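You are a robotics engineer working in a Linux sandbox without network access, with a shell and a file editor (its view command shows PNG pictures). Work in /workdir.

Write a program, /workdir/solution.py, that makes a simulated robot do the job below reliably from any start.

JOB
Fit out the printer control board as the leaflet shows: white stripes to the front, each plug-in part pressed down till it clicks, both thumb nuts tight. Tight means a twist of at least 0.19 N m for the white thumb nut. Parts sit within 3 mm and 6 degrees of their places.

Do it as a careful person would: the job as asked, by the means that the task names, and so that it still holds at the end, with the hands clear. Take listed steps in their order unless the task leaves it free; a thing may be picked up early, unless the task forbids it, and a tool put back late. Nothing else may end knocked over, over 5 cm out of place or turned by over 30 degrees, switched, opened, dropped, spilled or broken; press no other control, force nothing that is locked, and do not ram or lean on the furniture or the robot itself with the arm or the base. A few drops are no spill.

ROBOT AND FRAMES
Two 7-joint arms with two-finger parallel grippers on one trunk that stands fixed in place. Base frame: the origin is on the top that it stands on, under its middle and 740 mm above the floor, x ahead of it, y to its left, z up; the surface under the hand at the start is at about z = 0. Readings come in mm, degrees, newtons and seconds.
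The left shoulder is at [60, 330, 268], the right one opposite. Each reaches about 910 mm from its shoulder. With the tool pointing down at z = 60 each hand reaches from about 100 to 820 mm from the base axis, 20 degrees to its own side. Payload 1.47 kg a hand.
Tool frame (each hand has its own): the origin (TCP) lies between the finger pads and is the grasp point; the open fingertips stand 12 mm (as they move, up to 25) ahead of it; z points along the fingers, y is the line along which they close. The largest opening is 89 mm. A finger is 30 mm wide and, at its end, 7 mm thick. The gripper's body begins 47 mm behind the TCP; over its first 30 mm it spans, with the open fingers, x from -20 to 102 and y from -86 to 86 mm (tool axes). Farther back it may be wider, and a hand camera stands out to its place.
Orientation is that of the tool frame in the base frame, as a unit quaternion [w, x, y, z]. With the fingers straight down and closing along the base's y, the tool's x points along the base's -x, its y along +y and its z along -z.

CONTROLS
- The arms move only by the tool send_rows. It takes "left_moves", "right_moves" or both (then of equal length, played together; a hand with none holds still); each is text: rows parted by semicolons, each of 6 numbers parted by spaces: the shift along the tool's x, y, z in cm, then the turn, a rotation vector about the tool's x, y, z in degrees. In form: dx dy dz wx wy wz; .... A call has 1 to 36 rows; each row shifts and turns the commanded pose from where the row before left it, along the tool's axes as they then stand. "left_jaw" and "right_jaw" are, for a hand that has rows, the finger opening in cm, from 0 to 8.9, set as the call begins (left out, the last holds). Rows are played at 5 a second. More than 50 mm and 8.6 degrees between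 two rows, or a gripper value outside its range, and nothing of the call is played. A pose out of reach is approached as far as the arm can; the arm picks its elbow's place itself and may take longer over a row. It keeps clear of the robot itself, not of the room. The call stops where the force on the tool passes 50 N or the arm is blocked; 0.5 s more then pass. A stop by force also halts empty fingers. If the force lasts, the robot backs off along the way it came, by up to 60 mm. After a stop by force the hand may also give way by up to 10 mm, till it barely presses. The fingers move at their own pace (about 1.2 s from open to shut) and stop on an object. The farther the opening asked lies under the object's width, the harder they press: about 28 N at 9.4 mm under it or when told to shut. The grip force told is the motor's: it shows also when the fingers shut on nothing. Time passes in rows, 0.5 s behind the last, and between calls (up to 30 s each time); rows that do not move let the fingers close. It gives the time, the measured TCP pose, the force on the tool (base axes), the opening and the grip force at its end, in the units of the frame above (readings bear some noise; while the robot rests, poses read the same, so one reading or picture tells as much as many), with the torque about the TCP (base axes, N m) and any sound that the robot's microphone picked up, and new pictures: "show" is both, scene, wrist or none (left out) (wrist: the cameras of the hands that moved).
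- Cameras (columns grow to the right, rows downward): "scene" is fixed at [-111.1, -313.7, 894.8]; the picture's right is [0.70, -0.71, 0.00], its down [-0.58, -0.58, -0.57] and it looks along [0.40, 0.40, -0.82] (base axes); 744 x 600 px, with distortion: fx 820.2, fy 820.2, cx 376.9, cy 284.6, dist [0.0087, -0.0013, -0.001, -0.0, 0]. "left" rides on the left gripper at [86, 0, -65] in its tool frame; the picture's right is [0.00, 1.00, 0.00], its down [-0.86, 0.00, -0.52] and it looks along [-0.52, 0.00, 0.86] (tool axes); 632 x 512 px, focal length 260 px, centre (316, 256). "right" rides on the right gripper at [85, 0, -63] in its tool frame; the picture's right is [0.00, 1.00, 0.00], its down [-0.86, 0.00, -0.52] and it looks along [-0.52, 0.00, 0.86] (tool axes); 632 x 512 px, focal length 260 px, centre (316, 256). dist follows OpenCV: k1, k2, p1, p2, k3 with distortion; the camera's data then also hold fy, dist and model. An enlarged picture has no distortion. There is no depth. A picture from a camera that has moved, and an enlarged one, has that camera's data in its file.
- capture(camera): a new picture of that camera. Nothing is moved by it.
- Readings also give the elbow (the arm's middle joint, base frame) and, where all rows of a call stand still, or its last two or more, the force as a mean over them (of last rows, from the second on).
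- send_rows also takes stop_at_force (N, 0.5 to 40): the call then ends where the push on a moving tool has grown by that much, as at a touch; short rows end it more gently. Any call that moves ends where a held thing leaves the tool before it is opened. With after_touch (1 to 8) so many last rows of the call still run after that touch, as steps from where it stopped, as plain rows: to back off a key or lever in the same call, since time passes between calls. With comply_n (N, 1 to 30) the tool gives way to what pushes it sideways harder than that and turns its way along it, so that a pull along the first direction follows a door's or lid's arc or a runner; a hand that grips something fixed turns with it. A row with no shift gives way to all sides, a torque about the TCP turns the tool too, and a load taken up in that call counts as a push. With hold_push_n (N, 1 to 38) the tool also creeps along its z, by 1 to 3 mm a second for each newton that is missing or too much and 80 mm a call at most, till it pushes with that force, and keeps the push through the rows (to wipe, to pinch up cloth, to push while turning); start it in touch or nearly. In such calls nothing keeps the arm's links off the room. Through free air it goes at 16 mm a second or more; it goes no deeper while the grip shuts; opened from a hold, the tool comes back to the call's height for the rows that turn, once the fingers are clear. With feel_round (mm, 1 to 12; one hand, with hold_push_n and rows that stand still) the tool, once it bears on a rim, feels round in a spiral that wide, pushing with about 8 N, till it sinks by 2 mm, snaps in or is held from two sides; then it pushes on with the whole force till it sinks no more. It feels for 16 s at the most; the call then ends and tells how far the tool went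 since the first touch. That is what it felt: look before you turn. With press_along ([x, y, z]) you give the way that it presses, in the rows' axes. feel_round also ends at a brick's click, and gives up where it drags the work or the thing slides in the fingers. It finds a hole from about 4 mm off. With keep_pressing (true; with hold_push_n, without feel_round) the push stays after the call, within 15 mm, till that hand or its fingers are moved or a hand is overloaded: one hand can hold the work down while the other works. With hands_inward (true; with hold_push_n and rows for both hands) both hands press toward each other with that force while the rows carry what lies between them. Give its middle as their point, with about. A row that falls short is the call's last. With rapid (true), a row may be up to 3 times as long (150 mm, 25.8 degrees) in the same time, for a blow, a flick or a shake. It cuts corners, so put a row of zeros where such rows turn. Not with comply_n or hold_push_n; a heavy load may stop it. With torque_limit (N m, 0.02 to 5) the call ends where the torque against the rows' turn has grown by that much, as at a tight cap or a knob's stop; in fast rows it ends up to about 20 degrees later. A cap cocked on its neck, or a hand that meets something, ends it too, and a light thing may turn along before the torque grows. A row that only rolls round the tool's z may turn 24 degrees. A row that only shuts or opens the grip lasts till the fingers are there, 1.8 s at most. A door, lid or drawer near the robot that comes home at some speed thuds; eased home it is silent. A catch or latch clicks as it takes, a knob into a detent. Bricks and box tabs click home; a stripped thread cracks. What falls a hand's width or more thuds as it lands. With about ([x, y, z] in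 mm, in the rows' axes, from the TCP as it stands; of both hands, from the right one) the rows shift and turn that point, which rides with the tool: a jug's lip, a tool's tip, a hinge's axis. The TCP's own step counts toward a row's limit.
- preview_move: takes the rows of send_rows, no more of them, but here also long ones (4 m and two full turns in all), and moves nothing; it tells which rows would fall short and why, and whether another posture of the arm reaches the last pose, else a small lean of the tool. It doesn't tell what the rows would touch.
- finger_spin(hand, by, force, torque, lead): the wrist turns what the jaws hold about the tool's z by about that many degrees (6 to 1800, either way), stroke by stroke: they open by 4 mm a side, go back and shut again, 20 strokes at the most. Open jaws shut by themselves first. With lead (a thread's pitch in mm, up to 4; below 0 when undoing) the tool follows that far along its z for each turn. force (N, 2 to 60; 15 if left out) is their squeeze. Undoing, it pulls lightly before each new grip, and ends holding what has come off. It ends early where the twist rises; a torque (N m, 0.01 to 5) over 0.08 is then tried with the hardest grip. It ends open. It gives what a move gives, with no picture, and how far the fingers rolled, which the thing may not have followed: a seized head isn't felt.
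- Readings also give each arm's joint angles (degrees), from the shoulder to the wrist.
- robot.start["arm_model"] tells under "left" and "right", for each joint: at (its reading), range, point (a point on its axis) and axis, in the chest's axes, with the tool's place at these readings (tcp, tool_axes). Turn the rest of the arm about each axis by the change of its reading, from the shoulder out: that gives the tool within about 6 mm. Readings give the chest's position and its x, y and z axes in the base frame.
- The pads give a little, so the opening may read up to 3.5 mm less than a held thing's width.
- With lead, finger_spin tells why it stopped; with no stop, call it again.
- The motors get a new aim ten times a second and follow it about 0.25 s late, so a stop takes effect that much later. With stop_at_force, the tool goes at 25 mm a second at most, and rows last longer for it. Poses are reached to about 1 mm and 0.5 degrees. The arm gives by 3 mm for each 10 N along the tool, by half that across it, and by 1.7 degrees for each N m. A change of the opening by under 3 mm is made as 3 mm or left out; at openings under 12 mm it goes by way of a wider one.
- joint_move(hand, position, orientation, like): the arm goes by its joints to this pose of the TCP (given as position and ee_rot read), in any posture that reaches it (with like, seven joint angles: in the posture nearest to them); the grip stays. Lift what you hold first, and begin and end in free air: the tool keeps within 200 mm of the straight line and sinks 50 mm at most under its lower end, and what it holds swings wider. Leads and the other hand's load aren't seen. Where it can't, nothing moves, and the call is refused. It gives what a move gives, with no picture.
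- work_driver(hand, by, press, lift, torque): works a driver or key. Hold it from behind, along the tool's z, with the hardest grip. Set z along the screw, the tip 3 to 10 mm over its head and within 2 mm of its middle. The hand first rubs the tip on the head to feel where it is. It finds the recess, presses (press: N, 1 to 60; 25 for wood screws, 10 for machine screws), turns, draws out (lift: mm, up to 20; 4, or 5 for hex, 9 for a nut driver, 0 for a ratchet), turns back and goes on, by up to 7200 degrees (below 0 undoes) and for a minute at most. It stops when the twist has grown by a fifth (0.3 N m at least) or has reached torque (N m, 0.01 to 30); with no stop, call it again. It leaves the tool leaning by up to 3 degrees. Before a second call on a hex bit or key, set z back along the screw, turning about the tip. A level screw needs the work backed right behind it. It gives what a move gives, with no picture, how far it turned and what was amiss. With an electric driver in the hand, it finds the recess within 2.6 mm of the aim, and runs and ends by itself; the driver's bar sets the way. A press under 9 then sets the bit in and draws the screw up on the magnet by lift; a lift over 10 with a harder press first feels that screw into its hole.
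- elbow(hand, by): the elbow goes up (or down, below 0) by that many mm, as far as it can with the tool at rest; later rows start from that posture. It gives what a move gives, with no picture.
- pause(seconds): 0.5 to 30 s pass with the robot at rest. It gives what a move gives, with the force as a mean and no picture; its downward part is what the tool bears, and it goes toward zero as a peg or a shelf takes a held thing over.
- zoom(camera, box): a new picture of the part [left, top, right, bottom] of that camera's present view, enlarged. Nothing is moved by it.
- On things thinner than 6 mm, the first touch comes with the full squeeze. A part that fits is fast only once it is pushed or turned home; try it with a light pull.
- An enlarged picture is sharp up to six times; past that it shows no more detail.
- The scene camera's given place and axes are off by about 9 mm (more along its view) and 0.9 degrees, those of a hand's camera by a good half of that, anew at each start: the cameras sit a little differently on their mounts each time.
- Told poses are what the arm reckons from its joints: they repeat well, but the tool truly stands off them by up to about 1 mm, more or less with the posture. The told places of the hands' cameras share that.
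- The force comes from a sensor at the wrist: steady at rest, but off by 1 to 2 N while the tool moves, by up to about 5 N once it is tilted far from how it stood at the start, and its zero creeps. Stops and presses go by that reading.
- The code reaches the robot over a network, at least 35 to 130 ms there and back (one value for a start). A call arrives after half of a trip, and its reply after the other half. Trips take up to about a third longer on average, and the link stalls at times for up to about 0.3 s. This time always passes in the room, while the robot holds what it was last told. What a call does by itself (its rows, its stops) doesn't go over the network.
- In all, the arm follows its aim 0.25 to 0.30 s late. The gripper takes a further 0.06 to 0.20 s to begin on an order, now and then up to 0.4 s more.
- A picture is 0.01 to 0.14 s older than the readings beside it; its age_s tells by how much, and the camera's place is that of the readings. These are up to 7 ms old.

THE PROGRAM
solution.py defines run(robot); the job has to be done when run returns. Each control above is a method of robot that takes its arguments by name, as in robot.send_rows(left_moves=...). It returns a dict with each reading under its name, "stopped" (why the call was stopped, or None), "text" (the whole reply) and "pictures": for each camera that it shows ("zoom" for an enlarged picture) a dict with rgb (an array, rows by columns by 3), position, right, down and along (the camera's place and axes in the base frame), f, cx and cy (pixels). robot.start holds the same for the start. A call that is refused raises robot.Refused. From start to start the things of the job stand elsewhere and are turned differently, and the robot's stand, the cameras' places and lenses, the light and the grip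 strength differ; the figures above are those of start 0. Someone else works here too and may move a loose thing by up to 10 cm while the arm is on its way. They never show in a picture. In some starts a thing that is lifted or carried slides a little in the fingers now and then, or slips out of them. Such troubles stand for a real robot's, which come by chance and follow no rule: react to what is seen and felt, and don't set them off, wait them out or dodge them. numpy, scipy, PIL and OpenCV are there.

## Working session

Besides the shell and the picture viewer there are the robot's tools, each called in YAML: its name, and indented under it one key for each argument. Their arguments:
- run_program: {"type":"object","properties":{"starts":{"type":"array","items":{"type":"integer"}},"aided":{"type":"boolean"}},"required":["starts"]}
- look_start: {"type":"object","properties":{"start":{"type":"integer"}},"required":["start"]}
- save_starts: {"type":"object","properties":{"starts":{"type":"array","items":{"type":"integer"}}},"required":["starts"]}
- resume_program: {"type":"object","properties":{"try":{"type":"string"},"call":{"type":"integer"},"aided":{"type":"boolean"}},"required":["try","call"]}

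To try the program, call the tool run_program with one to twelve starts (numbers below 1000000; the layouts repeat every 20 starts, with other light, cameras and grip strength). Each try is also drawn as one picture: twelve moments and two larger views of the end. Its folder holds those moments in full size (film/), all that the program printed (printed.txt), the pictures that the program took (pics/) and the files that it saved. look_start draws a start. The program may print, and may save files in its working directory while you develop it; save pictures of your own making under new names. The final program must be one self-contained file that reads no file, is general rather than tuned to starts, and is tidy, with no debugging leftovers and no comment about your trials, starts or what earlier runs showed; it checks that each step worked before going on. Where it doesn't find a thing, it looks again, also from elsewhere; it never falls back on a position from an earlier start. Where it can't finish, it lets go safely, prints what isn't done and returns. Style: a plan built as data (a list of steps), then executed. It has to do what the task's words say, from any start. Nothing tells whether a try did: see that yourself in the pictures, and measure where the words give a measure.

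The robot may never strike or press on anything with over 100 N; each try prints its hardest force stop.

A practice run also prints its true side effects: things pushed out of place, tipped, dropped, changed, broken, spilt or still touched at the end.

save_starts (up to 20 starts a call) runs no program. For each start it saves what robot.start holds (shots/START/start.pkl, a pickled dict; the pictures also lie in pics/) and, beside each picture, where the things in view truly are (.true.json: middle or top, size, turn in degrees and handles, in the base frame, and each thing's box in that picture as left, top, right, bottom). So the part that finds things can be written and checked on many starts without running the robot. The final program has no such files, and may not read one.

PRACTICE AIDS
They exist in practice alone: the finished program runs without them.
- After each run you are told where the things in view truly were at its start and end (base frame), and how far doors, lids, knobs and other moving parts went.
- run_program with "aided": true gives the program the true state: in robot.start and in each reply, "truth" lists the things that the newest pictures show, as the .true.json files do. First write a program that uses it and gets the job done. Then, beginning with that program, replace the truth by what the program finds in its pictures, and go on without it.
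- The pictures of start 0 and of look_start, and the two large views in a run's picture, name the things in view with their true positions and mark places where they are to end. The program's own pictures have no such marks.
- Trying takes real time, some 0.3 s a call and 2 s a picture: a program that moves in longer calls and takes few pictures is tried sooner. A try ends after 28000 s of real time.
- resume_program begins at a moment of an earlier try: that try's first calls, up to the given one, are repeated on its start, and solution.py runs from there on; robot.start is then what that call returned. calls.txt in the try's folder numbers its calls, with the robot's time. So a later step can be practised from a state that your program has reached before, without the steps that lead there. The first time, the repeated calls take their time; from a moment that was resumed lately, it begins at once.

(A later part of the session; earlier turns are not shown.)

```bash
cd /workdir && cat dev/src/80_fitting.py dev/src/90_plan.py dev/src/60_lookout.py
```

```text
# ---------------------------------------------------------------- fitting

TIGHT = 0.19  # N m


class Fitter:
    """Fits one part at a time, and starts over from how things stand whenever something goes wrong."""

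    def __init__(self, robot):
        self.rig = Rig(robot)
        self.room, self.lookout = self.rig.room, Lookout(self.rig)
        self.hands = Hands(self.rig, self.lookout)

    def holder(self):
        return next((arm for arm in self.rig.arms if arm.load), None)

    def plan_seating(self, arm, seat):
        """An approach to a seat on the board, and the seat as the load is to be turned; None if the grip will not do."""
        kind, board, hold = arm.load.kind, self.lookout.board, inverse(arm.load.pose)
        seats = [seat @ turn(Z, angle) for angle in range(0, 360, kind.period)]
        if angle_between(hold[:3, 2], -Z) > (3 if kind is NUT else 20):
            return None
        seats = [seat for seat in seats if finger_room(self.room, board.pose @ seat @ hold, arm.opening, 2.5, []) > -0.5]
        strokes = [[board.pose @ seat @ shift(0, 0, height) @ hold for height in (kind.depth + 55, 0)] for seat in seats]
        ranked = seats and self.rig.approaches(arm, strokes, other_body=self.rig.other(arm).column)
        return (ranked[0], seats[ranked[0].choice]) if ranked else None

    def sight_board(self, arm, helper=None):
        """The board's pose as the arm reckons it, provided that its load has stayed put."""
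        before = arm.load
        board = self.lookout.find_load(arm, helper, on_board=True)[1]
        if np.greater(apart(before.pose, arm.load.pose), (2, 4)).any():
            raise Trouble(f"the {before.kind.name} has slid in the fingers")
        return board

    def fetch(self, kind, count, seat):
        """Brings a part of this kind to just over its seat. Returns the arm, and the seat as that arm reckons it."""
        for _ in range(8):
            arm = self.holder()
            usable = arm and arm.load.kind is kind and arm.load.quality > 0
            plan = usable and self.plan_seating(arm, seat)
            if plan:
                approach, seat = plan
                self.rig.get_to(approach)
                self.rig.glide(arm, shift(0, 0, kind.depth + 16) @ approach.poses[1], pace=12)
                self.rig.glide(arm, shift(0, 0, kind.depth + 6) @ approach.poses[1], pace=4, stop_at_force=5)
                return arm, self.sight_board(arm) @ seat
            if not arm:
                self.hands.pick_up(kind, count)
            elif usable and free_head_grips(arm):
                self.hands.pass_on(arm)
            else:
                self.hands.put_down(arm)
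        raise Trouble(f"no good hold of a {kind.name} was to be had")

    def enter(self, arm, seat):
        """Lowers the load till it has entered its seat, and feels for the opening where it lands beside it."""
        rig, kind = self.rig, arm.load.kind

        def at(height):
            return seat @ shift(0, 0, height) @ inverse(arm.load.pose)

        def off():
            return difference(seat, arm.pose @ arm.load.pose)

        for attempt in range(4):
            rig.glide(arm, at(kind.depth + 2.5), pace=3)
            log(" above", off())
            free = arm.force[2]
            rig.glide(arm, at(kind.depth - 3), pace=1.2)
            log(" in?", off(), arm.force)
            if arm.force[2] - free < 2.5:
                return
            if attempt:
                rig.play(arm, [arm.aim] * 2, hold_push_n=9, feel_round=2.5)
                log(" felt", off(), arm.force)
                if off()[2] < kind.depth - 2:
                    return
            rig.glide(arm, shift(0, 0, 8) @ arm.pose)
            self.sight_board(arm, self.lookout.watch(arm) if attempt else None)
        arm.load.quality = 0
        raise Trouble(f"the {kind.name} does not go in")

    def press(self, arm, limit, free):
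        """Pushes down, giving way sideways, till it clicks or the force (N) reaches the limit; then eases off."""
        rig, clicks, start = self.rig, self.rig.clicks, arm.pose
        for _ in range(16):
            push = arm.force - free
            if push[2] > limit or rig.clicks > clicks or np.linalg.norm((arm.pose - start)[:2, 3]) > 2.5:
                break
            rig.play(arm, [shift(*push[:2] * 0.15, -2) @ arm.aim])
        log(" pressed", arm.force)
        rig.glide(arm, shift((arm.force - free) * (0.15, 0.15, 0.3)) @ arm.aim)

    def press_top(self, arm, thing):
        """Presses on a part with the shut fingers."""
        rig, opening = self.rig, arm.opening
        top = carry(thing.pose, thing.kind.shape.middle * (1, 1, 0) + Z * thing.kind.shape.high[2])
        tool = frame(arm.aim[:3, :3], top) @ shift(0, 0, -tip_reach(0))
        rig.glide(arm, shift(0, 0, 25) @ tool, opening=0)
        rig.set_jaws(arm, 0)
        free = arm.force
        rig.glide(arm, tool, pace=3, stop_at_force=4)
        self.press(arm, 34, free)
        rig.glide(arm, shift(0, 0, HOVER) @ tool, pace=12)
        rig.set_jaws(arm, opening)

    def leave(self, arm, seat):
        """Lets go of the load at its seat, and returns it."""
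        thing = Thing(arm.load.kind, seat)
        log(" left at", difference(seat, arm.pose @ arm.load.pose), arm.force)
        self.hands.let_go(arm, thing, 4 if finger_room(self.room, arm.pose, arm.opening, 4, []) > 0.5 else 2)
        return thing

    def confirm(self, arm, thing):
        if not self.lookout.shows_in_place(arm, thing):
            raise Trouble(f"the {thing.kind.name} does not show in its place")
        thing.fixed = True

    def plug(self, kind, count, place):
        arm, seat = self.fetch(kind, count, shift(*place, SOCKET_TOP - kind.depth))
        free, clicks = arm.force, self.rig.clicks
        self.enter(arm, seat)
        if self.rig.clicks == clicks:
            self.press(arm, 30, free)
        thing = self.leave(arm, seat)
        if self.rig.clicks == clicks and self.lookout.shows_in_place(arm, thing, 4):
            self.press_top(arm, thing)
        if self.rig.clicks == clicks:
            raise Trouble(f"the {kind.name} did not click")
        self.confirm(arm, thing)

    def lay(self, kind, count, place):
        arm, seat = self.fetch(kind, count, shift(*place, STUD_TOP - kind.depth))
        free = arm.force
        self.enter(arm, seat)
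        self.rig.glide(arm, shift(0, 0, 5 - kind.depth) @ arm.aim, pace=2, stop_at_force=6)
        self.press(arm, 4, free)
        self.confirm(arm, self.leave(arm, seat))

    def holds_twist(self, arm):
        """Rolls the shut fingers on by small steps. True once the wrist feels more than a tight nut needs."""
        rig, reading = self.rig, arm.name + "_ft_torque"
        free = rig.glide(arm, arm.aim @ turn(Z, -30 * np.sign(arm.joints[6])))[reading][2]
        rig.set_jaws(arm, 0)
        for _ in range(12):
            torque = rig.play(arm, [arm.aim @ turn(Z, 0.7)])[reading][2] - free
            log("  twist", torque, arm.opening, arm.force)
            if torque > 1.25 * TIGHT:
                return True
        return False

    def tighten(self, kind, count, place):
        rig, stud = self.rig, carry(self.lookout.board.pose, (*place, BRIDGE_TOP))
        nut = min((thing for thing in self.room.things if thing.kind is kind), key=lambda thing: np.linalg.norm(thing.middle - stud))
        centre, opening = np.r_[nut.pose[:2, 3], stud[2] + 7.5 + tip_reach(27)], 38
        strokes = [[shift(centre + Z * height) @ turn(Z, yaw) @ DOWN for height in (HOVER, 0)] for yaw in range(0, 360, 30)]
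        approach = rig.best_approach(rig.arms, strokes, opening=opening)
        if not approach:
            raise Trouble(f"the {kind.name} is out of reach")
        arm = approach.arm
        rig.get_to(approach, opening)
        rig.glide(arm, approach.poses[1], pace=6, stop_at_force=7)
        if apart(arm.pose, approach.poses[1])[0] > 2:
            raise Trouble(f"the fingers met something on their way to the {kind.name}")
        for _ in range(5):
            stopped = rig.call("finger_spin", hand=arm.name, by=900, lead=1, torque=1.4 * TIGHT)["stopped"]
            arm.aim = arm.pose
            log("  spin", arm.pose[:3, 3] - centre, arm.joints)
            rig.glide(arm, shift(centre) @ turn(Z, heading(-arm.pose[:3, 0])) @ DOWN, opening=opening)
            if stopped:
                break
        tight = self.holds_twist(arm)
        rig.set_jaws(arm, opening)
        rig.glide(arm, shift(0, 0, HOVER) @ arm.aim, pace=12)
        if not tight:
            raise Trouble(f"the {kind.name} does not get tight")
        nut.pose[2, 3] = stud[2]
        self.confirm(arm, nut)

    def recover(self):
        """After a mishap: notes what the hands have lost, and draws them clear."""
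        self.hands.misses += 1
        for _ in range(3):
            try:
                self.rig.call("pause", seconds=1)
                for arm in sorted(self.rig.arms, key=lambda arm: bool(arm.load)):
                    self.rig.back_off(arm)
                return
            except Trouble:
                continue

    def persist(self, action, *arguments, attempts=12):
        self.hands.misses = 0
        for arm in self.rig.arms:
            arm.shunned.clear()
        for left in reversed(range(attempts)):
            try:
                return action(*arguments)
            except (Trouble, self.rig.robot.Refused):
                self.recover()
                if not left:
                    raise

    def withdraw(self):
        """Puts down what is held, and parks both arms."""
        while arm := self.holder():
            self.hands.put_down(arm)
        for arm in self.rig.arms:
            self.rig.step_aside(arm)


# ---------------------------------------------------------------- the plan

Step = namedtuple("Step", "action kind label place")
PLAN = [
    *(Step(Fitter.plug, GREEN_DRIVER, name, DRIVER_SOCKETS[name]) for name in ("X", "Y", "Z")),
    *(Step(Fitter.plug, PURPLE_DRIVER, name, DRIVER_SOCKETS[name]) for name in ("E0", "E1")),
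    Step(Fitter.plug, RED_FUSE, "10 A", FUSE_SOCKETS["10 A"]),
    Step(Fitter.plug, BLUE_FUSE, "15 A", FUSE_SOCKETS["15 A"]),
    Step(Fitter.plug, WIDE_BLOCK, "POWER", TERMINAL_SOCKETS["POWER"]),
    Step(Fitter.plug, NARROW_BLOCK, "BED", TERMINAL_SOCKETS["BED"]),
    Step(Fitter.plug, RADIO, "front right", RADIO_SOCKET),
    Step(Fitter.lay, BRIDGE, "both studs", np.mean(list(STUDS.values()), axis=0)),
    *(Step(action, NUT, name, place) for name, place in STUDS.items() for action in (Fitter.lay, Fitter.tighten)),
]


def run(robot):
    fitter, to_do = Fitter(robot), list(PLAN)
    try:
        fitter.persist(fitter.lookout.calibrate, attempts=2)
        fitter.persist(fitter.lookout.survey, attempts=3)
        while to_do:
            step = to_do[0]
            mark(fitter, len(PLAN) - len(to_do))  # dev
            count = sum(later[:2] == step[:2] for later in to_do)
            fitter.persist(step.action, fitter, step.kind, count, step.place)
            to_do.pop(0)
        mark(fitter, len(PLAN))  # dev
    except (Trouble, robot.Refused) as trouble:
        print(f"Stopped: {trouble}.")
    try:
        fitter.persist(fitter.withdraw, attempts=3)
    except (Trouble, robot.Refused) as trouble:
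        print(f"The arms are not parked: {trouble}.")
    undone = "; ".join(f"{step.action.__name__} {step.kind.name} ({step.label})" for step in to_do)
    print(f"Not done: {undone}." if to_do else "The board is fitted out.")


# ---------------------------------------------------------------- looking round

STATIONS = ((480, 100), (150, 120), (240, 340), (490, 350), (660, 130))
Overview = namedtuple("Overview", "arm view hidden table light")


def cube_round(point, half_side):
    return np.array(list(itertools.product((-1, 1), repeat=3))) * half_side + point


def mount_from_fingers(arm, view):
    """The camera's mount, from where the open fingers show in its picture."""
    sight = Sight(view, fingers_shape(arm.opening), lambda values: inverse(arm.mount @ twist(values)))
    fit = fit_edges([sight], (8, 8, 8, 0.1, 0.1, 0.3), (15, 12, 8, 5, 3, 2, 1, 0.7))
    return arm.mount @ twist(fit.values * (fit.support() > 0.4))


class Lookout:
    """Keeps the room's list of things true to what the hands' cameras see."""

    def __init__(self, rig):
        self.rig, self.room = rig, rig.room
        self.board = None
        self.room.open_up(lambda points: gap_between(np.pad(points, ((0, 0), (0, 1)))[:, None], rig.stand[rig.stand[:, 2] < 330]) < 45)

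    def others(self, arm, view, point, without=()):
        """The known shapes that may hide a point or show behind it, each with its placing in the view."""
        near = [(thing.kind.shape, thing.pose) for thing in self.room.things
                if thing not in without and thing.distance(point[None])[0] < 50]
        near += [(fingers_shape(hand.opening), hand.pose) for hand in self.rig.arms
                 if hand is arm or np.linalg.norm(hand.pose[:3, 3] - point) < 100]
        return [(shape, inverse(view.pose) @ pose) for shape, pose in near]

    def is_over_board(self, point):
        return self.board.distance(np.array([[*point[:2], 5]]))[0] < -4

    def overview(self, arm):
        """A whole picture and what its pixels show. It also sets the camera's colour balance."""
        view = self.rig.look(arm)
        hidden = ball_silhouettes(view, np.r_[MAST, arm.column, arm.balls(arm.joints[None])[0][0], self.rig.other(arm).body()])
        hidden |= grown(silhouette(view, fingers_shape(arm.opening).solids, arm.pose), 5)
        hidden[int(view.project(carry(arm.pose, (22, 0, -32)))[1]):] = True
        table = self.room.bare_table(view, hidden)
        if table.mean() > 0.05:
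            arm.gains = PAINTS["table"] / np.median(view.rgb[table], axis=0)
            view = View(view.picture, arm.pose, arm.mount, arm.gains)
        return Overview(arm, view, hidden, table, table_light(view, table))

    def study(self, overview, kinds, point, known=None):
        """The thing of one of these kinds at a point, from an enlarged picture and those of a known thing; or None."""
        column, row = np.clip(overview.view.project(point), 0, overview.view.size - 1).astype(int)
        half_side = max(kind.shape.radius for kind in kinds) * 0.7 + 10
        view = self.rig.zoom(overview.arm, cube_round(point, half_side), overview.light[row, column])
        if view is None:
            return None
        shots = [Shot(view, self.others(overview.arm, view, point, without=[known]))]
        levels = (0, PCB_TOP, SOCKET_TOP) if self.board and self.is_over_board(point) else (0,)
        thing = recognise(shots + list(known.shots[:2] if known else ()), kinds, point, levels, known)
        if known and known.shots and not (thing and thing.quality > SURE):
            thing = max([thing, recognise(shots, kinds, point, levels, known)], key=lambda found: found.quality if found else 0)
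        return thing if thing and thing.quality > LIKELY else None

    def review(self, overview, is_wanted):
        """Forgets the things that are gone from their places, and studies anew those that are wanted or unsure."""
        view, seen = overview.view, []
        for thing in [thing for thing in self.room.things if not thing.fixed]:
            outline = silhouette(view, thing.kind.shape.solids, thing.pose)
            if thing not in self.room.things or outline.sum() < 20 or not view.shows(view.project(thing.middle), 10) or overview.hidden[outline].mean() > 0.3:
                continue
            if overview.table[outline].mean() > 0.5:
                self.room.things.remove(thing)
                self.room.last_seen[thing.kind] = thing.middle
            elif is_wanted(thing):
                again = self.study(overview, lookalikes(thing.kind), thing.middle, thing)
                if again:
                    vars(thing).update(vars(again))
                    self.room.note(thing)
                    seen.append(thing)
                elif len(thing.shots) < 2:
                    thing.quality *= 0.8
        return seen

    def discover(self, overview, within, sought):
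        """Studies the spots of colour that no known thing explains; on the board, only those like the kind sought."""
        view, tried = overview.view, []
        masks, board = paint_masks(view, overview.light), silhouette(view, BOARD.shape.solids, self.board.pose)
        for name in masks:
            alike = [solid for solid in BOARD.shape.solids if solid.paint == PAINT[{"red": "pcb"}.get(name, name)]]
            masks[name] &= ~grown(silhouette(view, alike, self.board.pose) if sought and sought.colours.startswith(name) else board, 3)
        while True:
            new = ~grown(self.room.silhouettes(view, [self.board]) | overview.hidden, 3)
            spots = spots_in(view, {name: mask & new for name, mask in masks.items()}, overview.table | board)
            spot = next((spot for spot in spots if kinds_like(spot) and within(spot.point)
                         and all(np.linalg.norm(spot.point - point) > 12 for point in tried)), None)
            if spot is None:
                return
            tried.append(spot.point)
            thing = self.study(overview, kinds_like(spot), spot.point)
            if thing:
                self.room.note(thing)

    def scan(self, arm, centre, radius, is_wanted=Thing.is_doubtful, sought=None):
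        """Takes in what the camera sees within a radius of the centre. Returns the known things that it saw anew."""
        def within(point):
            return np.linalg.norm((point - centre)[:2]) < radius

        overview = self.overview(arm)
        seen = self.review(overview, lambda thing: within(thing.middle) and is_wanted(thing))
        self.discover(overview, within, sought)
        unconfirmed = [thing for thing in self.room.things if len(thing.shots) == 1 and not thing.fixed]
        known = grown(self.room.silhouettes(overview.view, unconfirmed), 7)
        self.room.carve(overview.view, (overview.table | known) & ~overview.hidden)
        return [thing for thing in seen if thing in self.room.things]

    def tour(self, offset=(0, 0)):
        """Takes each camera over its half of the table, and yields its arm at each station."""
        for arm in self.rig.arms:
            self.rig.step_aside(self.rig.other(arm))
            for x, y in np.add(STATIONS, offset):
                station = np.array([min(x, self.room.far_edge() - 80), y * np.sign(arm.points[0, 1]), 470])
                if self.rig.go_to_any(arm, viewpoints(arm, station, 0)):
                    yield arm

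    def find_board(self):
        for arm in itertools.chain(self.rig.arms, self.tour(), self.tour((-40, -60))):
            _, view, hidden, table, light = overview = self.overview(arm)
            self.room.carve(view, table)
            for spot in spots_in(view, {"red": grown(paint_masks(view, light)["red"] & ~hidden, 3)}, table):
                board = 130 < spot.length < 210 and self.study(overview, [BOARD], spot.point)
                if board:
                    board.fixed = True
                    return board
        raise Trouble("the board is nowhere to be seen")

    def calibrate(self):
        """Finds the board, and how the cameras truly sit, from pictures of the board and of the fingers."""
        rig, arms = self.rig, self.rig.arms
        for arm in arms:
            rig.glide(arm, shift(0, 0, max(400 - arm.pose[2, 3], 0)) @ arm.pose, pace=45, opening=WIDEST)
            arm.mount = mount_from_fingers(arm, rig.look(arm))
        self.board = board = self.find_board()
        self.room.things.append(board)
        sights, sigmas = [], [3, 3, 3, 0.6, 0.6, 0.6] * 2 + [10, 10, 1, 0.1, 0.1, 3] + [0.15, 0.15, 0.3, 2, 2, 2] * 2

        def add_sights(arm, first):
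            own = 6 * arms.index(arm)
            view = rig.zoom(arm, carry(board.pose, BOARD.shape.corners[:8]))
            overview = self.overview(arm)
            self.room.carve(overview.view, overview.table)
            sights.append(Sight(overview.view, fingers_shape(arm.opening), lambda values: inverse(
                arm.mount @ twist(values[own:][:6])) @ about(Z * 5, twist(values[18 + own:][:6]))))
            sights.append(Sight(view, BOARD.shape, lambda values: inverse(
                shift(values[first:][:3]) @ view.pose @ twist(values[own:][:6])) @ board.pose @ twist(values[12:18])))
            sigmas.extend([0.3] * 3)

        for arm in arms:
            rig.step_aside(rig.other(arm))
            for bearing in (-85, 0, 85):
                if rig.go_to_any(arm, viewpoints(arm, board.middle, 450, 20, (bearing - 20, bearing, bearing + 20))):
                    add_sights(arm, len(sigmas))
        fit = fit_edges(sights, sigmas, (6, 4, 2.5, 1.5, 1, 0.7))
        log("calib", fit.values[:30].reshape(-1, 6), fit.values[30:], fit.support())
        if fit.support() < 0.4:
            raise Trouble("the cameras could not be calibrated on the board")
        for index, arm in enumerate(arms):
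            arm.mount = arm.mount @ twist(fit.values[6 * index:][:6])
        board.pose = board.pose @ twist(fit.values[12:18])

    def survey(self):
        for arm in self.tour():
            self.scan(arm, np.clip(carry(arm.pose, arm.mount[:3, 3]) - X * 30, -270, (400, 270, 0)), 230)

    def circle(self, point):
        """Takes a camera round a point, and yields its arm at each place from which it looks at the point."""
        rig = self.rig
        for slant, bearing in ((12, 0), (28, 180), (28, 90), (28, 270), (35, 0)):
            strokes = [[pose] for distance in (340, 420)
                       for pose in viewpoints(rig.arms[0], point, distance, slant, bearing + np.array((-30, 0, 30)))]
            approach = rig.best_approach([arm for arm in rig.arms if not arm.load], strokes, np.repeat((0, 1.5), 3), WIDEST)
            if approach:
                rig.get_to(approach, WIDEST)
                yield approach.arm

    def loose(self, kind):
        """The loose things of a kind: first any that lies on the board, then the surest."""
        things = [thing for thing in self.room.things if thing.kind is kind and not thing.fixed and thing.quality > LIKELY]
        return sorted(things, key=lambda thing: -thing.quality - self.is_over_board(thing.middle))

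    def find(self, kind, count):
        """The loose things of a kind. While fewer than count are known, it searches, first where one was last seen."""
        places = [self.room.last_seen[kind]] if kind in self.room.last_seen else []
        similar = [thing for thing in self.room.things if thing.kind in lookalikes(kind) and not thing.fixed]
        places += [thing.middle for thing in similar if thing.is_doubtful()] + [self.board.middle]
        looks = itertools.chain(*map(self.circle, places), self.tour((-40, -60)), self.tour((50, 110)))
        while len(self.loose(kind)) < count and (arm := next(looks, None)):
            self.scan(arm, arm.gaze(), 260, lambda thing: thing.kind in lookalikes(kind), kind)
        if not self.loose(kind):
            raise Trouble(f"no {kind.name} is to be found")
        return self.loose(kind)

    def shows_in_place(self, arm, thing, tolerance=2.5):
        """Whether the thing shows where it should be, and no better when turned round."""
        view = self.rig.zoom(arm, cube_round(thing.middle, thing.kind.shape.radius * 0.7 + 10))
        shots = [Shot(view, self.others(arm, view, thing.middle, [thing]))]

        def turned(angle):
            return refine(shots, Thing(thing.kind, thing.pose @ turn(Z, angle)), (0.7, 0.7, 0.7, 2, 2, 2), (2, 1.2, 0.7, 0.5))

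        found = max(map(turned, range(0, NUT.period, 5) if thing.kind is NUT else (0,)), key=lambda tried: tried.quality)
        twins = [turned(angle) for angle in thing.kind.twins]
        log(" in place", dump("sights", [(view, thing.kind.shape, inverse(view.pose) @ found.pose, shots[0].others)]),
            difference(thing.pose, found.pose), [(round(t.quality, 2), round(t.weight)) for t in (found, *twins)])
        return (found.quality > 0.3 and np.linalg.norm(found.middle - thing.middle) < tolerance
                and all(twin.merit() < 1.3 * found.merit() for twin in twins))

    def watch(self, arm):
        """Brings the other hand's camera to where it sees the arm's load from another side. Returns that arm, or None."""
        helper, point = self.rig.other(arm), carry(arm.pose, arm.load.middle)
        bearings = heading(arm.pose[:3, 0]) + np.arange(-100, 101, 20)
        poses = [pose for distance in (250, 310, 380) for pose in viewpoints(helper, point, distance, 60, bearings)]
        lines = np.linspace(point, [carry(pose, helper.mount[:3, 3]) for pose in poses], 20, axis=1)[:, 3:]
        hidden = self.room.distance_to_unknown(lines.reshape(-1, 3)).reshape(len(poses), -1).min(1) < 5
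        self.rig.set_jaws(helper, WIDEST)
        return helper if self.rig.go_to_any(helper, poses, np.repeat((0, 1, 2), len(bearings)) + 9 * hidden) else None

    def find_load(self, arm, helper=None, on_board=False):
        """Finds how the load lies between the flat pads, where it can slide and turn in their plane but hardly skew.

        Returns its pose as the helper reckons it, and the board's pose as the arm reckons it.
        """
        load, board = arm.load, self.board
        kind, centre, shots = load.kind, carry(arm.pose, load.middle), []
        axes = shift(load.middle) @ aligning(Z, (load.middle - arm.mount[:3, 3]) * (1, 0, 1))
        spots = [(x, 0, 0) for x, _ in STUDS.values()] if kind is BRIDGE else [kind.shape.middle]
        for hand, spot in itertools.product([arm, helper] if helper else [arm], spots):
            point = carry(arm.pose @ load.pose, spot)
            view = self.rig.zoom(hand, cube_round(point - 8 * on_board * Z, min(kind.shape.radius * 0.7, 25) + 7 + 8 * on_board))
            if view:
                shots.append((hand, view, self.others(hand, view, point), self.others(hand, view, point, [board])))

        # The values: slide across and along the line of sight, turn, two skews, the cameras' errors, the board's twist.
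        def slid(values, skewed=1):
            move = twist([values[0], 0, values[1], values[3] * skewed, values[2], values[4] * skewed])
            return arm.pose @ axes @ move @ inverse(axes)

        def board_pose(values):
            return about(centre, twist(values[9:])) @ board.pose

        def placing(hand, view, pose_for):
            return lambda values: (inverse(view.pose) @ shift(arm.pose[:3, 1] * values[5] if hand is arm else values[6:9])
                                   @ pose_for(values))

        def fitted(guess, depth_sigma):
            sights = [Sight(view, kind.shape, placing(hand, view, lambda values: slid(values) @ guess), others)
                      for hand, view, others, _ in shots]
            if on_board:
                sights += [Sight(view, BOARD.shape, placing(hand, view, board_pose), others + [(kind.shape, sight.placing(np.zeros(15)))])
                           for (hand, view, _, others), sight in zip(shots, sights)]
            skew = 0.1 if on_board else 1.2
            fit = fit_edges(sights, (3, depth_sigma, 5, skew, skew, 0.4, *[0.7] * 6, 0.2, 0.2, 0.2), (3, 2, 1.2, 0.7, 0.5, 0.4))
            found = Thing(kind, inverse(arm.pose) @ slid(fit.values, 0) @ guess, fit.support(slice(len(shots))))
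            found.weight = sum(colour_match(sight.view, sight.others, Thing(kind, sight.view.pose @ sight.placing(fit.values)))[0]
                               for sight in sights[:len(shots)]) + 1
            found.sights = [(s.view, s.shape, s.placing(fit.values), s.others) for s in sights]  # dev
            return found, fit.values

        tries = [fitted(load.pose @ turn(Z, angle), 3 if helper else 0.25) for angle in (0, *kind.twins * (not on_board))]
        if len(tries) > 1: log("  twins", [(round(t.quality, 2), round(t.weight)) for t, _ in tries])
        found, values = max(tries, key=lambda tried: tried[0].merit())
        if found.quality < 0.65 or abs(values[0]) > 1 or abs(values[2]) > 3:
            log("  slid?", dump("sights", found.sights), values[:3], round(found.quality, 2), bool(helper))
            if on_board and not helper and self.watch(arm):
                return self.find_load(arm, self.rig.other(arm), on_board)
            others = [fitted(inverse(arm.pose) @ slid([*start, 0, 0]) @ found.pose, 3)
                      for start in itertools.product((0, -4, 4), (0, -4, 4), (0, -16, 16))]
            better = [tried for tried in others if tried[0].quality > found.quality + (0 if helper else 0.15)]
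            found, values = max(better + [(found, values)], key=lambda tried: tried[0].merit() * tried[0].quality)
        log("  load", dump("sights", found.sights), difference(load.pose, found.pose), values[3:6],
            values[6:9] if helper else "", values[9:12] if on_board else "", round(found.quality, 2))
        if found.quality < 0.4:
            load.quality = 0
            raise Trouble(f"the {kind.name} lies askew in the fingers")
        arm.load = found
        return shift(values[6:9]) @ arm.pose @ found.pose, board_pose(values)
```

```bash
cd /workdir && cat dev/x_debug.py dev/build.py dev/res.sh dev/tr.sh dev/lg.sh dev/t11.py dev/t14.py dev/t10.py dev/mods.py; cat dev/src/40_room.py
```

```text
import pickle as _pk, time as _tm, os as _os, traceback as _tb
np.set_printoptions(precision=2,suppress=True,linewidth=200)
_LOG=open('log.txt','w',buffering=1); _N=[0,0.0,0]; _os.makedirs('dump',exist_ok=True)
np.set_printoptions(legacy="1.25")
def log(*a): print(f'[{_N[0]} {_N[1]:.0f}s]',*a,file=_LOG)
def _plain(o):
    if isinstance(o,View): return ('View',cv2.imencode('.jpg',o.rgb,[cv2.IMWRITE_JPEG_QUALITY,97,cv2.IMWRITE_JPEG_SAMPLING_FACTOR,cv2.IMWRITE_JPEG_SAMPLING_FACTOR_444])[1],o.focal,o.centre,o.tool,o.pose,o.gains)
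    if isinstance(o,Kind): return ('Kind',o.name)
    if isinstance(o,Thing): return ('Thing',o.kind.name,o.pose,o.quality,o.fixed)
    if isinstance(o,Shape):
        for k in (*KINDS,BOARD):
            if k.shape is o: return ('ShapeOf',k.name)
        return ('Shape',[tuple(s) for s in o.solids],2)
    if isinstance(o,(list,tuple)): return [_plain(x) for x in o]
    if isinstance(o,dict): return {k:_plain(v) for k,v in o.items()}
    return o
def dump(tag,*o):
    _N[2]+=1; n=f'{_N[2]:03d}_{tag}'; _pk.dump(_plain(o),open(f'dump/{n}.pkl','wb')); return n[:3]
def _r(x): return float(round(x,2))
def _th(t): return 'None' if t is None else f'{t.kind.name} {t.middle.round(1)} up{t.pose[2,:3]} q{t.quality:.2f}'
_recognise=recognise
def recognise(shots,kinds,point,*a):
    t=_recognise(shots,kinds,point,*a); log('  rec',dump('rec',shots[0][0],t,shots[0][1],kinds,point,a[:1],shots[1:],a[1:]),len(shots),point[:2].round(),'->',_th(t)); return t
_init=Trouble.__init__
def _tinit(self,*a): _init(self,*a); log('TROUBLE',*a)
Trouble.__init__=_tinit
def _unplain(o):
    KN={k.name:k for k in (*KINDS,BOARD)}
    if isinstance(o,tuple) and o[0]=='Thing': return Thing(KN[o[1]],o[2],o[3],fixed=o[4])
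    if isinstance(o,list): return [_unplain(x) for x in o]
    return o
def _save(rig,name):
    _pk.dump((np.packbits(rig.room.unseen),_plain(rig.room.things),[a.mount for a in rig.arms],[a.gains for a in rig.arms],[_plain(a.load) for a in rig.arms],[a.aim for a in rig.arms],[a.joints for a in rig.arms]),open(name,'wb'))
def mark(fitter,i):
    _save(fitter.rig,f'state{i}.pkl'); log('=====',i,PLAN[i].kind.name if i<len(PLAN) else 'END','cpu',round(_tm.process_time()),'real',round(_tm.time()-_T0))
_T0=_tm.time()
def _restore(robot,name):
    now=robot.start; d=name.split('/')[0]; robot.start=_pk.load(open(f'/workdir/runs/{d}/start.pkl','rb')); _pk.dump(robot.start,open('start.pkl','wb')); fitter=Fitter(robot); rig=fitter.rig
    u,things,m,g,l,aims,*_=_pk.load(open('/workdir/runs/'+name,'rb'))
    rig.room.unseen=(np.unpackbits(u).reshape(-1,220,48)>0)[-125:].copy(); rig.room.things[:]=_unplain(things); fitter.lookout.board=rig.room.things[0]
    for i,a in enumerate(rig.arms): a.read(now); a.mount=m[i]; a.gains=g[i]; a.load=_unplain(l[i]); a.aim=aims[i]
    return fitter
class _Counted:
    def __init__(s,robot,n=0): s.r=robot; _N[0]=n; s.last=s.start=robot.start; s.Refused=robot.Refused
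    def __getattr__(s,k):
        def f(**a):
            _N[0]+=1
            try: r=getattr(s.r,k)(**a)
            except s.Refused as e:
                _N[0]-=1; h=a.get('hand'); o={'left':'right','right':'left'}.get(h); R=lambda v:np.round(v).astype(int)
                log('REFUSED',k,str(e)[:60],*((h,R(s.last[h+'_joint angles']),R(a['like']),R(s.last[h+'_position']),R(a['position']),'other',R(s.last[o+'_joint angles'])) if k=='joint_move' else ())); raise
            if 'left_position' in r: s.last=r
            _N[1]=r.get('clock',_N[1])
            if k not in ('zoom','capture'):
                extra=[l for l in r['text'].split('\n') if l and not l.startswith(('left_','right_','chest','clock','left joints allow','right joints allow'))]
                if extra or r['stopped']: log('    reply',k,r['stopped'],'|',' / '.join(extra)[:400])
            return r
        return f
_run=run
def run(robot):
    _pk.dump(robot.start,open('start.pkl','wb'))
    try: _run(_Counted(robot))
    except Exception: log('CRASH',_tb.format_exc()[-900:]); print('CRASH')
def _resume(robot,TRY,STEP,CALL,only=None):
    try:
        robot=_Counted(robot,CALL); fitter=_restore(robot,f'{TRY}/state{STEP}.pkl')
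        for i in only or range(STEP,len(PLAN)):
            step=PLAN[i]; mark(fitter,i); fitter.persist(step.action,fitter,step.kind,sum(l[:2]==step[:2] for l in PLAN[i:]),step.place,attempts=8)
        mark(fitter,i+1); fitter.withdraw(); print('ok')
    except Exception: log('CRASH',_tb.format_exc()[-700:]); print('stopped')
"""python3 dev/build.py [extra.py]  -> solution.py (src + optional dev tail)"""
import glob,sys
s=''.join(open(f).read() for f in sorted(glob.glob('/workdir/dev/src/*.py')))
for f in sys.argv[1:]: s+='\n\n'+open(f).read()
open('/workdir/solution.py','w').write(s); compile(s,'solution.py','exec'); print(len(s.splitlines()),'lines')
#!/bin/bash
# res.sh NNN_startS STEP [only-list]  -> builds a resuming solution, prints the call number
c=$(grep -m1 "===== $2 " runs/$1/log.txt | sed 's/^\[\([0-9]*\) .*/\1/')
echo "def run(robot): _resume(robot,'$1',$2,$c,${3:-None})" > dev/x_test.py
python3 dev/build.py dev/x_debug.py dev/x_test.py; echo "try $1 call $c"
#!/bin/bash
# tr.sh NNN : troubles etc. for all starts of a run
for d in runs/$1*; do echo "## $d $(grep ===== $d/log.txt | tail -1)"; awk '/=====/{s=$4} /TROUBLE|REFUSED|CRASH|slid|put down|felt|POSTURE_|thud|crack|force on the tool passed|blocked/{print "s" s, $0}' $d/log.txt | sed 's/np.float64//g; s/  */ /g; s/\[ /[/g; s/ \]/]/g; s/reply send_rows None | //' | cut -c1-${2:-150}; done
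#!/bin/bash
# lg.sh [run-dir] [from-pattern] [width]
d=${1:-$(ls -d runs/* | tail -1)}; [ -d "$d" ] || d=$(ls -d runs/$1* | head -1); echo $d
sed -n "/${2:-.}/,\$p" $d/log.txt | sed 's/np.float64//g; s/  */ /g; s/\[ /[/g; s/ \]/]/g; s/reply send_rows None | //' | cut -c1-${3:-190}
import sys,re; sys.path.insert(0,'/workdir/dev')
from mods import *
for d in sys.argv[1:]:
    f=fitter_of('runs/'+d,0); rig=f.rig; seen=set()
    print(d,rig.arms[0].limits.T)
    for l in open(f'runs/{d}/log.txt'):
        if 'REFUSED joint_move' not in l: continue
        v=[np.array(x.split(),float) for x in re.findall(r'\[([-\d ]+)\]',l.split('nothing moved')[1])]
        arm=rig.arms['right' in l]; o=rig.other(arm); o.joints=v[4]
        if tuple(v[1]) in seen: continue
        seen.add(tuple(v[1])); upper,fore,hand,ends=arm.balls(v[1][None],30); tool=np.concatenate([hand,ends],1); ob=o.body()
        print(arm.name,v[1],v[3],{k:round(float(x[0])) for k,x in dict(fm=gap_between(fore,MAST),tm=gap_between(tool,MAST),fo=gap_between(fore,ob),to=gap_between(tool,ob),toc=gap_between(tool,o.column),um=gap_between(upper[:,3:],np.r_[MAST,ob]),tc=gap_between(tool,arm.column),fc=gap_between(fore,arm.column),tu=gap_between(tool,upper),wu=gap_between(fore[:,:2],upper[:,:3]),hf=gap_between(hand[:,:-2],fore[:,3:])+15).items()})
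import sys; sys.path.insert(0,'/workdir/dev')
from mods import *
d,i,n=sys.argv[1:4]
f=fitter_of('runs/'+d,int(i)); rig=f.rig
name,ends,oj,op,ld=load(glob.glob(f'runs/{d}/dump/{int(n):03d}_*')[0]); arm=rig.arms[name=='right']; o=rig.other(arm); o.joints=oj; arm.joints=ends[0]; arm.opening=op; arm.load=ld
print(name,ends.round(),arm.frames(ends)[0][:,:3,3].round(),arm.frames(ends)[0][:,:3,2],'other',o.frames(oj[None])[0][:,:3,3].round(),rig.clearance(arm,ends))
print(rig.clearance(arm,np.linspace(*ends,20)).round())
for k in range(6):
    t=time.time()
    try: print(len(rig.route(arm,ends[1],True)),round(time.time()-t,1))
    except Trouble: print('fail',round(time.time()-t,1))
import sys; sys.path.insert(0,'/workdir/dev')
from mods import *
f=fitter_of('runs/'+sys.argv[1],int(sys.argv[2])); kind=KN[sys.argv[3]]
for t in f.lookout.loose(kind):
    print(th(t))
    for g in (proper_grips(kind),shifting_grips(t,f.rig.random)):
        for arm in f.rig.arms:
            t1=time.time(); p=f.hands.plan_pick(t,g,[arm]); print('  ',len(g),arm.name,round(time.time()-t1,1),p and (round(p.approach.cost,1),np.round(p.grip[1:]),p.gap,(t.pose@p.grip.tool)[:3,2],p.approach.posture.round(),f.rig.clearance(arm,p.approach.posture[None],p.grip.width+12,f.rig.other(arm).column).round()))
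cv2.imwrite('view/a.png',room_map(f.room,5)[...,::-1])
import glob,os
_d=os.path.dirname(os.path.abspath(__file__))
for _f in sorted(glob.glob(_d+'/src/*.py')): exec(compile(open(_f).read(),_f,'exec'))
import pickle,time,json,sys
np.set_printoptions(precision=2,suppress=True,linewidth=200)
def draw(view,shape,placing,others=(),reach=.6,k=1,gamma=.7,im=None):
    if im is None:
        im=np.clip((view.rgb*view.gains/255.)**gamma*255,0,255).astype('u1'); im=cv2.resize(im,None,fx=k,fy=k,interpolation=cv2.INTER_CUBIC)
    o=outline_of(view,shape,placing,others)
    if len(o.points)>5:
        f,c=seek_edges(view,o,reach); e=np.abs(((f-o.pixels)*o.normals).sum(1))*o.scale
        for p,cc,ee,s in zip(o.pixels,c,e,o.scale):
            cv2.circle(im,tuple((((p+.5)*k-.5)*16).astype(int)),16,(0,255,255) if cc>0 and ee<.12+s else (255,255,0) if cc>0 else (255,0,255),-1,cv2.LINE_AA,4)
    return im
def sheet(ims,cols,name='view/a.png',sc=1):
    if sc!=1: ims=[cv2.resize(i,None,fx=sc,fy=sc,interpolation=cv2.INTER_AREA) for i in ims]
    h=max(i.shape[0] for i in ims); w=max(i.shape[1] for i in ims); M=np.zeros((h*((len(ims)+cols-1)//cols),w*cols,3),'u1')
    for n,i in enumerate(ims): M[n//cols*h:n//cols*h+i.shape[0],n%cols*w:n%cols*w+i.shape[1]]=i
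    cv2.imwrite(name,M[...,::-1])
def fit_dims(make,dims,free,sights,sigmas,reaches,values=None,dsig=1.0):
    """sights: (view, placing(values), others). Also fits the named dims."""
    sigmas=np.asarray(sigmas,float); n=len(sigmas); values=np.zeros(n) if values is None else values.copy(); dims=dict(dims); d0=np.array([dims[k] for k in free])
    for reach in reaches:
        shape=make(**dims); alt=[make(**{**dims,k:dims[k]+.01}) for k in free]; E=[];J=[];W=[];G=[]
        for view,placing,others in sights:
            T=placing(values); o=outline_of(view,shape,T,others)
            if len(o.points)<6: continue
            f,c=seek_edges(view,o,reach)
            er=lambda T,pts:((view.pixels(carry(T,pts))-f)*o.normals).sum(1)*o.scale
            e=er(T,o.points); cols=[]
            for s in np.eye(n)*.01:
                T2=placing(values+s); cols.append(er(T2,o.points)-e if np.abs(T2-T).max()>0 else 0*e)
            cols+=[er(T,a.edge_points(o.edges,o.shares,o.outward))-e for a in alt]
            E.append(e);J.append(np.array(cols).T/.01);W.append(c*min(1,200/len(c)));G.append(o.scale)
        E,J,W,G=map(np.concatenate,(E,J,W,G)); sg=np.r_[sigmas,np.full(len(free),dsig)]; cur=np.r_[values,np.array([dims[k] for k in free])-d0]; step=0*cur
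        for cut in (1.5,1.2,1,.8,.6,.6,.6):
            w=np.clip(1-((E+J@step)/np.maximum(cut*reach,1.2*G))**2,0,1)**2*W/(.06+.3*G+.1*reach)**2
            N=J.T@(J*w[:,None])+np.diag(sg**-2.); step=-np.linalg.solve(N,J.T@(w*E)+cur/sg**2)
        values+=step[:n]
        for k,s in zip(free,step[n:]): dims[k]+=s
    r=E+J@step; sd=np.sqrt(np.diag(np.linalg.inv(N)))[n:]
    print('support',np.mean((np.abs(r)<.12+G)&(W>0)).round(2),'med',np.median(np.abs(r[W>0])).round(3))
    print(', '.join(f'{k}={dims[k]:.2f}'+(f'(±{s:.2f})' if s>.06 else '') for k,s in zip(free,sd)))
    return dims,values
KN={k.name:k for k in (*KINDS,BOARD)}
def unplain(o):
    if isinstance(o,tuple):
        if o[0]=='View':
            v=View(dict(rgb=cv2.imdecode(o[1],1),f=o[2],cx=o[3][0]+.5,cy=o[3][1]+.5),o[4],inverse(o[4])@o[5],o[6] if len(o)>6 else 1.25); return v
        if o[0]=='Kind': return KN[o[1]]
        if o[0]=='Thing': return Thing(KN[o[1]],o[2],o[3],fixed=o[4])
        if o[0]=='ShapeOf': return KN[o[1]].shape
        if o[0]=='Shape':
            sol=[Solid(*s) for s in o[1]]
            if len(o)<3: sol=[s._replace(paint=s.paint+(s.paint>=7)) for s in sol]
            return Shape(sol)
    if isinstance(o,list): return [unplain(x) for x in o]
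    if isinstance(o,dict): return {k:unplain(v) for k,v in o.items()}
    return o
def load(f): return unplain(pickle.load(open(f,'rb')))
def truth(s):
    T={}
    for c in ('scene','left','right'):
        for t in json.load(open(f'/workdir/shots/{s%20}/pics/000_{c}.true.json'))['things']: T[(t['name'],tuple(t['centre']))]=t
    return list(T.values())
def th(t): return 'None' if t is None else f'{t.kind.name} {t.middle.round(1)} up{t.pose[2,:3]} q{t.quality:.2f}'
def unpack(u): return (np.unpackbits(u).reshape(-1,220,48)>0)[-125:].copy()
def room_of(d,i=0):
    u,things,m,*_=pickle.load(open(d+f'/state{i}.pkl','rb')); r=Room(); r.unseen=unpack(u); r.things=unplain(things); return r,m
def room_map(r,k=3):
    r.distance_to_unknown(np.zeros((1,3))); H=(r.blocked*(np.arange(r.COUNTS[2])+1)).max(2)*6
    im=cv2.applyColorMap((H*255//300).astype('u1'),cv2.COLORMAP_TURBO)[...,::-1].copy(); im[H==0]=200
    im=cv2.resize(im,None,fx=k,fy=k,interpolation=cv2.INTER_NEAREST)
    for t in r.things:
        p=((carry(t.pose,t.kind.shape.corners)-r.CORNER)/6+.5)[:,1::-1]*k; cv2.polylines(im,[cv2.convexHull(p.astype('i4'))],True,PAINTS[t.kind.colours.split()[0]],1)
    return im[::-1,::-1]
def log(*a): print(*a)
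def dump(*a): return ''
def fitter_of(d,i=0):
    class R: pass
    R.start=pickle.load(open(d+'/start.pkl','rb')); f=Fitter(R); rig=f.rig
    u,things,m,g,l,aims,joints=pickle.load(open(d+f'/state{i}.pkl','rb'))
    rig.room.unseen=unpack(u); rig.room.things[:]=unplain(things); f.lookout.board=rig.room.things[0]
    for i,a in enumerate(rig.arms): a.mount=m[i]; a.load=unplain(l[i]); a.aim=a.pose=aims[i]; a.joints=joints[i]
    return f
def why(rig,t,grips,top=6):
    r=rig.room; n=0; print(th(t))
    rows=[]
    for g in grips:
        tool=t.pose@g.tool; lean=angle_between(tool[:3,2],-Z)
        if lean<42: rows.append((max(finger_room(r,tool,g.width,gap,[t]) for gap in (6,3)),lean,g,tool))
    for f,lean,g,tool in sorted(rows,key=lambda x:-x[0])[:top]:
        print(' ',round(lean),carry(g.tool,(0,0,25.4)),'contact',round(g.contact),'fingers',round(f,1),'hand',[float(r.clearance(placed_balls((tool@shift(0,0,-h))[None],hand_balls(g.width+12))).min().round()) for h in (0,60)],
          [[round(float(a.cost),1) for a in rig.approaches(arm,[[tool@shift(0,0,-60),tool]],0,g.width+12,rig.other(arm).column)] for arm in rig.arms])


# ---------------------------------------------------------------- what is on the table

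LIKELY, SURE = 0.45, 0.65


@dataclass(eq=False)
class Thing:
    kind: Kind
    pose: np.ndarray
    quality: float = 1.0
    weight: float = 0.0
    fixed: bool = False
    shots: tuple = ()

    @property
    def middle(self):
        return carry(self.pose, self.kind.shape.middle)

    def distance(self, points):
        return self.kind.shape.distance(carry(inverse(self.pose), points))

    def overlaps(self, other):
        cores = [solid.corners.mean(0) for solid in self.kind.shape.solids] + [self.kind.shape.middle]
        return np.mean(other.distance(carry(self.pose, cores)) < -0.5) > 0.2 or np.linalg.norm(self.middle - other.middle) < 8

    def merit(self):
        return self.weight * (0.3 + self.quality)

    def is_doubtful(self):
        return self.quality < SURE or len(self.shots) < 2


def grown(mask, by):
    return cv2.dilate(mask.astype(np.uint8), cv2.getStructuringElement(cv2.MORPH_ELLIPSE, (2 * by + 1,) * 2)) > 0


def silhouette(view, solids, pose):
    mask = np.zeros(view.rgb.shape[:2], np.uint8)
    for solid in solids:
        in_camera = carry(inverse(view.pose) @ pose, solid.corners)
        if in_camera[:, 2].min() > 10:
            cv2.fillConvexPoly(mask, cv2.convexHull(view.pixels(in_camera).round().astype(np.int32)), 1)
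    return mask > 0


def ball_silhouettes(view, balls):
    mask = np.zeros(view.rgb.shape[:2], np.uint8)
    around = unit(np.array([p for p in itertools.product((-1, 0, 1), repeat=3) if any(p)]))
    for ball in balls:
        in_camera = carry(inverse(view.pose), np.maximum(ball[:3] + around * ball[3] * 1.08, (-np.inf, -np.inf, 0)))
        in_camera = in_camera[in_camera[:, 2] > 10]
        if len(in_camera) > 2:
            cv2.fillConvexPoly(mask, cv2.convexHull(view.pixels(in_camera).round().astype(np.int32)), 1)
    return mask > 0


def smooth_regions(view, hidden):
    """The wide regions of a picture that hold no edge, widest first."""
    logs = np.log(view.blurred(1.2) + 10)
    slope = np.hypot(*(cv2.Sobel(logs, cv2.CV_32F, *order) / 8 for order in ((1, 0), (0, 1)))).max(2)
    regions, count = ndimage.label(~grown(slope > 0.022, 1) & ~hidden)
    areas = np.bincount(regions.ravel(), minlength=count + 1)[1:]
    return [regions == index + 1 for index in np.argsort(-areas) if areas[index] > 300]


class Room:
    """The things that are known, and a grid of cells for all else.

    A cell is blocked if the table was never seen through it and it rests on blocked cells.
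    Where the table was last seen straight ahead, a wall may stand.
    """

    CELL, CORNER, COUNTS = 6.0, np.array((-30, -660, 3)), (125, 220, 48)

    def __init__(self):
        self.things, self.last_seen = [], {}
        self.unseen = np.ones(self.COUNTS, bool)
        self.blocked = self.skin = None

    def note(self, thing):
        """Lists a thing, unless a likelier one takes up its place."""
        others = [other for other in self.things if other is not thing]
        rivals = [other for other in others if thing.overlaps(other) or other.overlaps(thing)]
        wins = all(not other.fixed and other.merit() < thing.merit() for other in rivals)
        self.things = [other for other in others if other not in rivals] + [thing] if wins else others

    def neighbours(self, thing):
        """The loose parts of the kit that crowd a thing, nearest first."""
        corners = carry(thing.pose, thing.kind.shape.corners)
        gaps = {other: other.distance(corners).min() for other in self.things
                if other is not thing and other.kind.head and not other.fixed and other.quality > LIKELY}
        return [other for other in sorted(gaps, key=gaps.get) if gaps[other] < 25]

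    def centres(self, cells):
        return np.argwhere(cells) * self.CELL + self.CORNER

    def open_up(self, is_free):
        for index, layer in enumerate(self.unseen):
            layer[layer] = ~is_free(self.centres(layer[None]) + X * index * self.CELL)
        self.skin = None

    def far_edge(self):
        return self.CORNER[0] + self.CELL * np.flatnonzero((~self.unseen[..., 0]).sum(1) > 2).max()

    def carve(self, view, clear_pixels):
        def is_free(points):
            pixels = view.project(points).round().astype(int)
            shown = view.shows(pixels)
            shown[shown] = clear_pixels[pixels[shown, 1], pixels[shown, 0]]
            return shown
        self.open_up(is_free)

    def cells_of(self, points):
        return tuple(np.clip(((points - self.CORNER) / self.CELL).round().astype(int), 0, np.subtract(self.COUNTS, 1)).T)

    def silhouettes(self, view, without=()):
        masks = [silhouette(view, thing.kind.shape.solids, thing.pose) for thing in self.things if thing not in without]
        return np.any(masks + [np.zeros(view.rgb.shape[:2], bool)], axis=0)

    def bare_table(self, view, hidden):
        """The pixels that show the table: smooth regions over ground known to be free and, from afar, the widest."""
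        mask, covered = np.zeros(hidden.shape, bool), self.silhouettes(view)
        for region in smooth_regions(view, hidden):
            ground = view.on_level(np.argwhere(region)[::25, ::-1], 0)
            on_grid = (np.abs((ground - self.CORNER)[:, :2] / self.CELL / self.COUNTS[:2] - 0.5) < 0.5).all(1)
            widest = not mask.any() and view.pose[2, 3] > 350 and region.mean() > 0.1 and on_grid.mean() > 0.6
            if covered[region].mean() < 0.6 and (widest or (on_grid & ~self.unseen[self.cells_of(ground)]).mean() > 0.6):
                mask |= region
        return mask

    def distance_to_unknown(self, points):
        if self.skin is None:
            self.blocked = self.unseen.copy()
            for layer in range(1, self.COUNTS[2]):
                self.blocked[..., layer] &= grown(self.blocked[..., layer - 1], 1)
            self.skin = cKDTree(self.centres(self.blocked & ~ndimage.binary_erosion(self.blocked)))
        distance = np.minimum(self.skin.query(points, distance_upper_bound=110)[0], 110)
        inside = self.blocked[self.cells_of(points)] & (points[:, 2] < self.COUNTS[2] * self.CELL)
        return np.where(inside, -distance, distance - self.CELL / 3)

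    def distance_to_things(self, points, without=()):
        distance = np.full(len(points), 110.0)
        for thing in self.things:
            near = np.linalg.norm(points - thing.middle, axis=1) < thing.kind.shape.radius + 80
            if thing not in without and near.any():
                distance[near] = np.minimum(distance[near], thing.distance(points[near]))
        return distance

    def clearance(self, balls, without=(), floor=0.0):
        """How far each ball (x, y, z, radius) is from everything on the table, and from the level of the floor."""
        points = balls[..., :3].reshape(-1, 3)
        distance = np.minimum.reduce([points[:, 2] - floor, self.far_edge() - points[:, 0],
                                      self.distance_to_unknown(points), self.distance_to_things(points, without)])
        return distance.reshape(balls.shape[:-1]) - balls[..., 3]
```

```bash
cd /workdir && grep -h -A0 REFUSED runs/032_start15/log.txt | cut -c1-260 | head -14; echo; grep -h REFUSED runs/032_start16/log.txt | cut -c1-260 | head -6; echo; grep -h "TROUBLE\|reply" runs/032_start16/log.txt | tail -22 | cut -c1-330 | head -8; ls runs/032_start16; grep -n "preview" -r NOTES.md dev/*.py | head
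```

```text
[303 513s] REFUSED joint_move it found no way there; nothing moved left [  14  -38   49  129 -151  -63  -27] [ 27 -20  25 136 -84  -6 -32] [ 93  35 271] [ 295 -139  356] other [  8 -36 -20 118 -12  96 110]
[304 515s] REFUSED joint_move it found no way there; nothing moved left [  29  -23   38  136 -119  -20  -32] [ 45  -7  27 143 -89  24 -35] [ 120 -133  277] [ 244 -126  186] other [  8 -36 -20 118 -12  96 110]
[304 515s] REFUSED joint_move it found no way there; nothing moved left [  29  -23   38  136 -119  -20  -32] [ 34 -15  21 137 -66  21 -36] [ 120 -133  277] [373 -90 302] other [  8 -36 -20 118 -12  96 110]
--
[305 516s] REFUSED joint_move it found no way there; nothing moved left [  29  -23   38  136 -119  -20  -32] [ 44 -22   5 147 -67  18 -16] [ 120 -133  277] [371 -25 273] other [  8 -36 -20 118 -12  96 110]
[305 516s] REFUSED joint_move it found no way there; nothing moved left [  29  -23   38  136 -119  -20  -32] [ 45 -24   7 144 -66  24 -16] [ 120 -133  277] [386 -24 320] other [  8 -36 -20 118 -12  96 110]
[305 516s] REFUSED joint_move it found no way there; nothing moved left [  29  -23   38  136 -119  -20  -32] [ 45 -24   7 144 -66  24 -16] [ 120 -133  277] [386 -24 320] other [  8 -36 -20 118 -12  96 110]
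--
[306 519s] REFUSED joint_move it found no way there; nothing moved left [  29  -23   38  136 -119  -20  -32] [ 32 -20  17 147 -55  17  -3] [ 120 -133  277] [376 -25 257] other [  8 -36 -20 118 -12  96 110]
[306 519s] REFUSED joint_move it found no way there; nothing moved left [  29  -23   38  136 -119  -20  -32] [ 32 -23  16 144 -56  23  -3] [ 120 -133  277] [401 -12 301] other [  8 -36 -20 118 -12  96 110]
[306 519s] REFUSED joint_move it found no way there; nothing moved left [  29  -23   38  136 -119  -20  -32] [ 32 -23  16 144 -56  23  -3] [ 120 -133  277] [401 -12 301] other [  8 -36 -20 118 -12  96 110]
--
[307 522s] REFUSED joint_move it found no way there; nothing moved left [  29  -23   38  136 -119  -20  -32] [ 32 -23  16 146 -51  10  37] [ 120 -133  277] [378 -45 304] other [  8 -36 -20 118 -12  96 110]
[307 522s] REFUSED joint_move it found no way there; nothing moved left [  29  -23   38  136 -119  -20  -32] [ 36 -29  29 139 -68  -9  26] [ 120 -133  277] [ 173 -175  410] other [  8 -36 -20 118 -12  96 110]

[823 1243s] REFUSED joint_move it found no way there; nothing moved right [ 79  65  -2  36   0  83 156] [ 79  66  -3  13   0 106 156] [204 348 100] [199 321 230] other [  78  -42  -48  107  -30  102 -148]

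[718 1059s] TROUBLE the fingers met something on their way to the radio module
[755 1120s]     reply send_rows None | right hand out of reach, approached as far as the arm can: row 2 (row 2: the arm would meet the robot's body; short by 4.0 mm and 0.0 degrees)
[755 1120s] TROUBLE the fingers met something on their way to the radio module
[781 1164s]     reply send_rows None | right hand out of reach, approached as far as the arm can: row 2 (row 2: the arm would meet the robot's body; short by 4.0 mm and 0.0 degrees)
[781 1164s] TROUBLE the fingers met something on their way to the radio module
[786 1176s] TROUBLE the right arm finds no free way
[820 1238s]     reply send_rows None | right hand out of reach, approached as far as the arm can: row 1 (row 1: the arm would meet the robot's body; short by 3.0 mm and 0.0 degrees)
[820 1238s] TROUBLE the fingers met something on their way to the radio module
calls.txt
dump
film
film.png
log.txt
pics
printed.txt
solution.py
start.pkl
state0.pkl
state1.pkl
state2.pkl
state3.pkl
state4.pkl
state5.pkl
state6.pkl
state7.pkl
state8.pkl
state9.pkl
```

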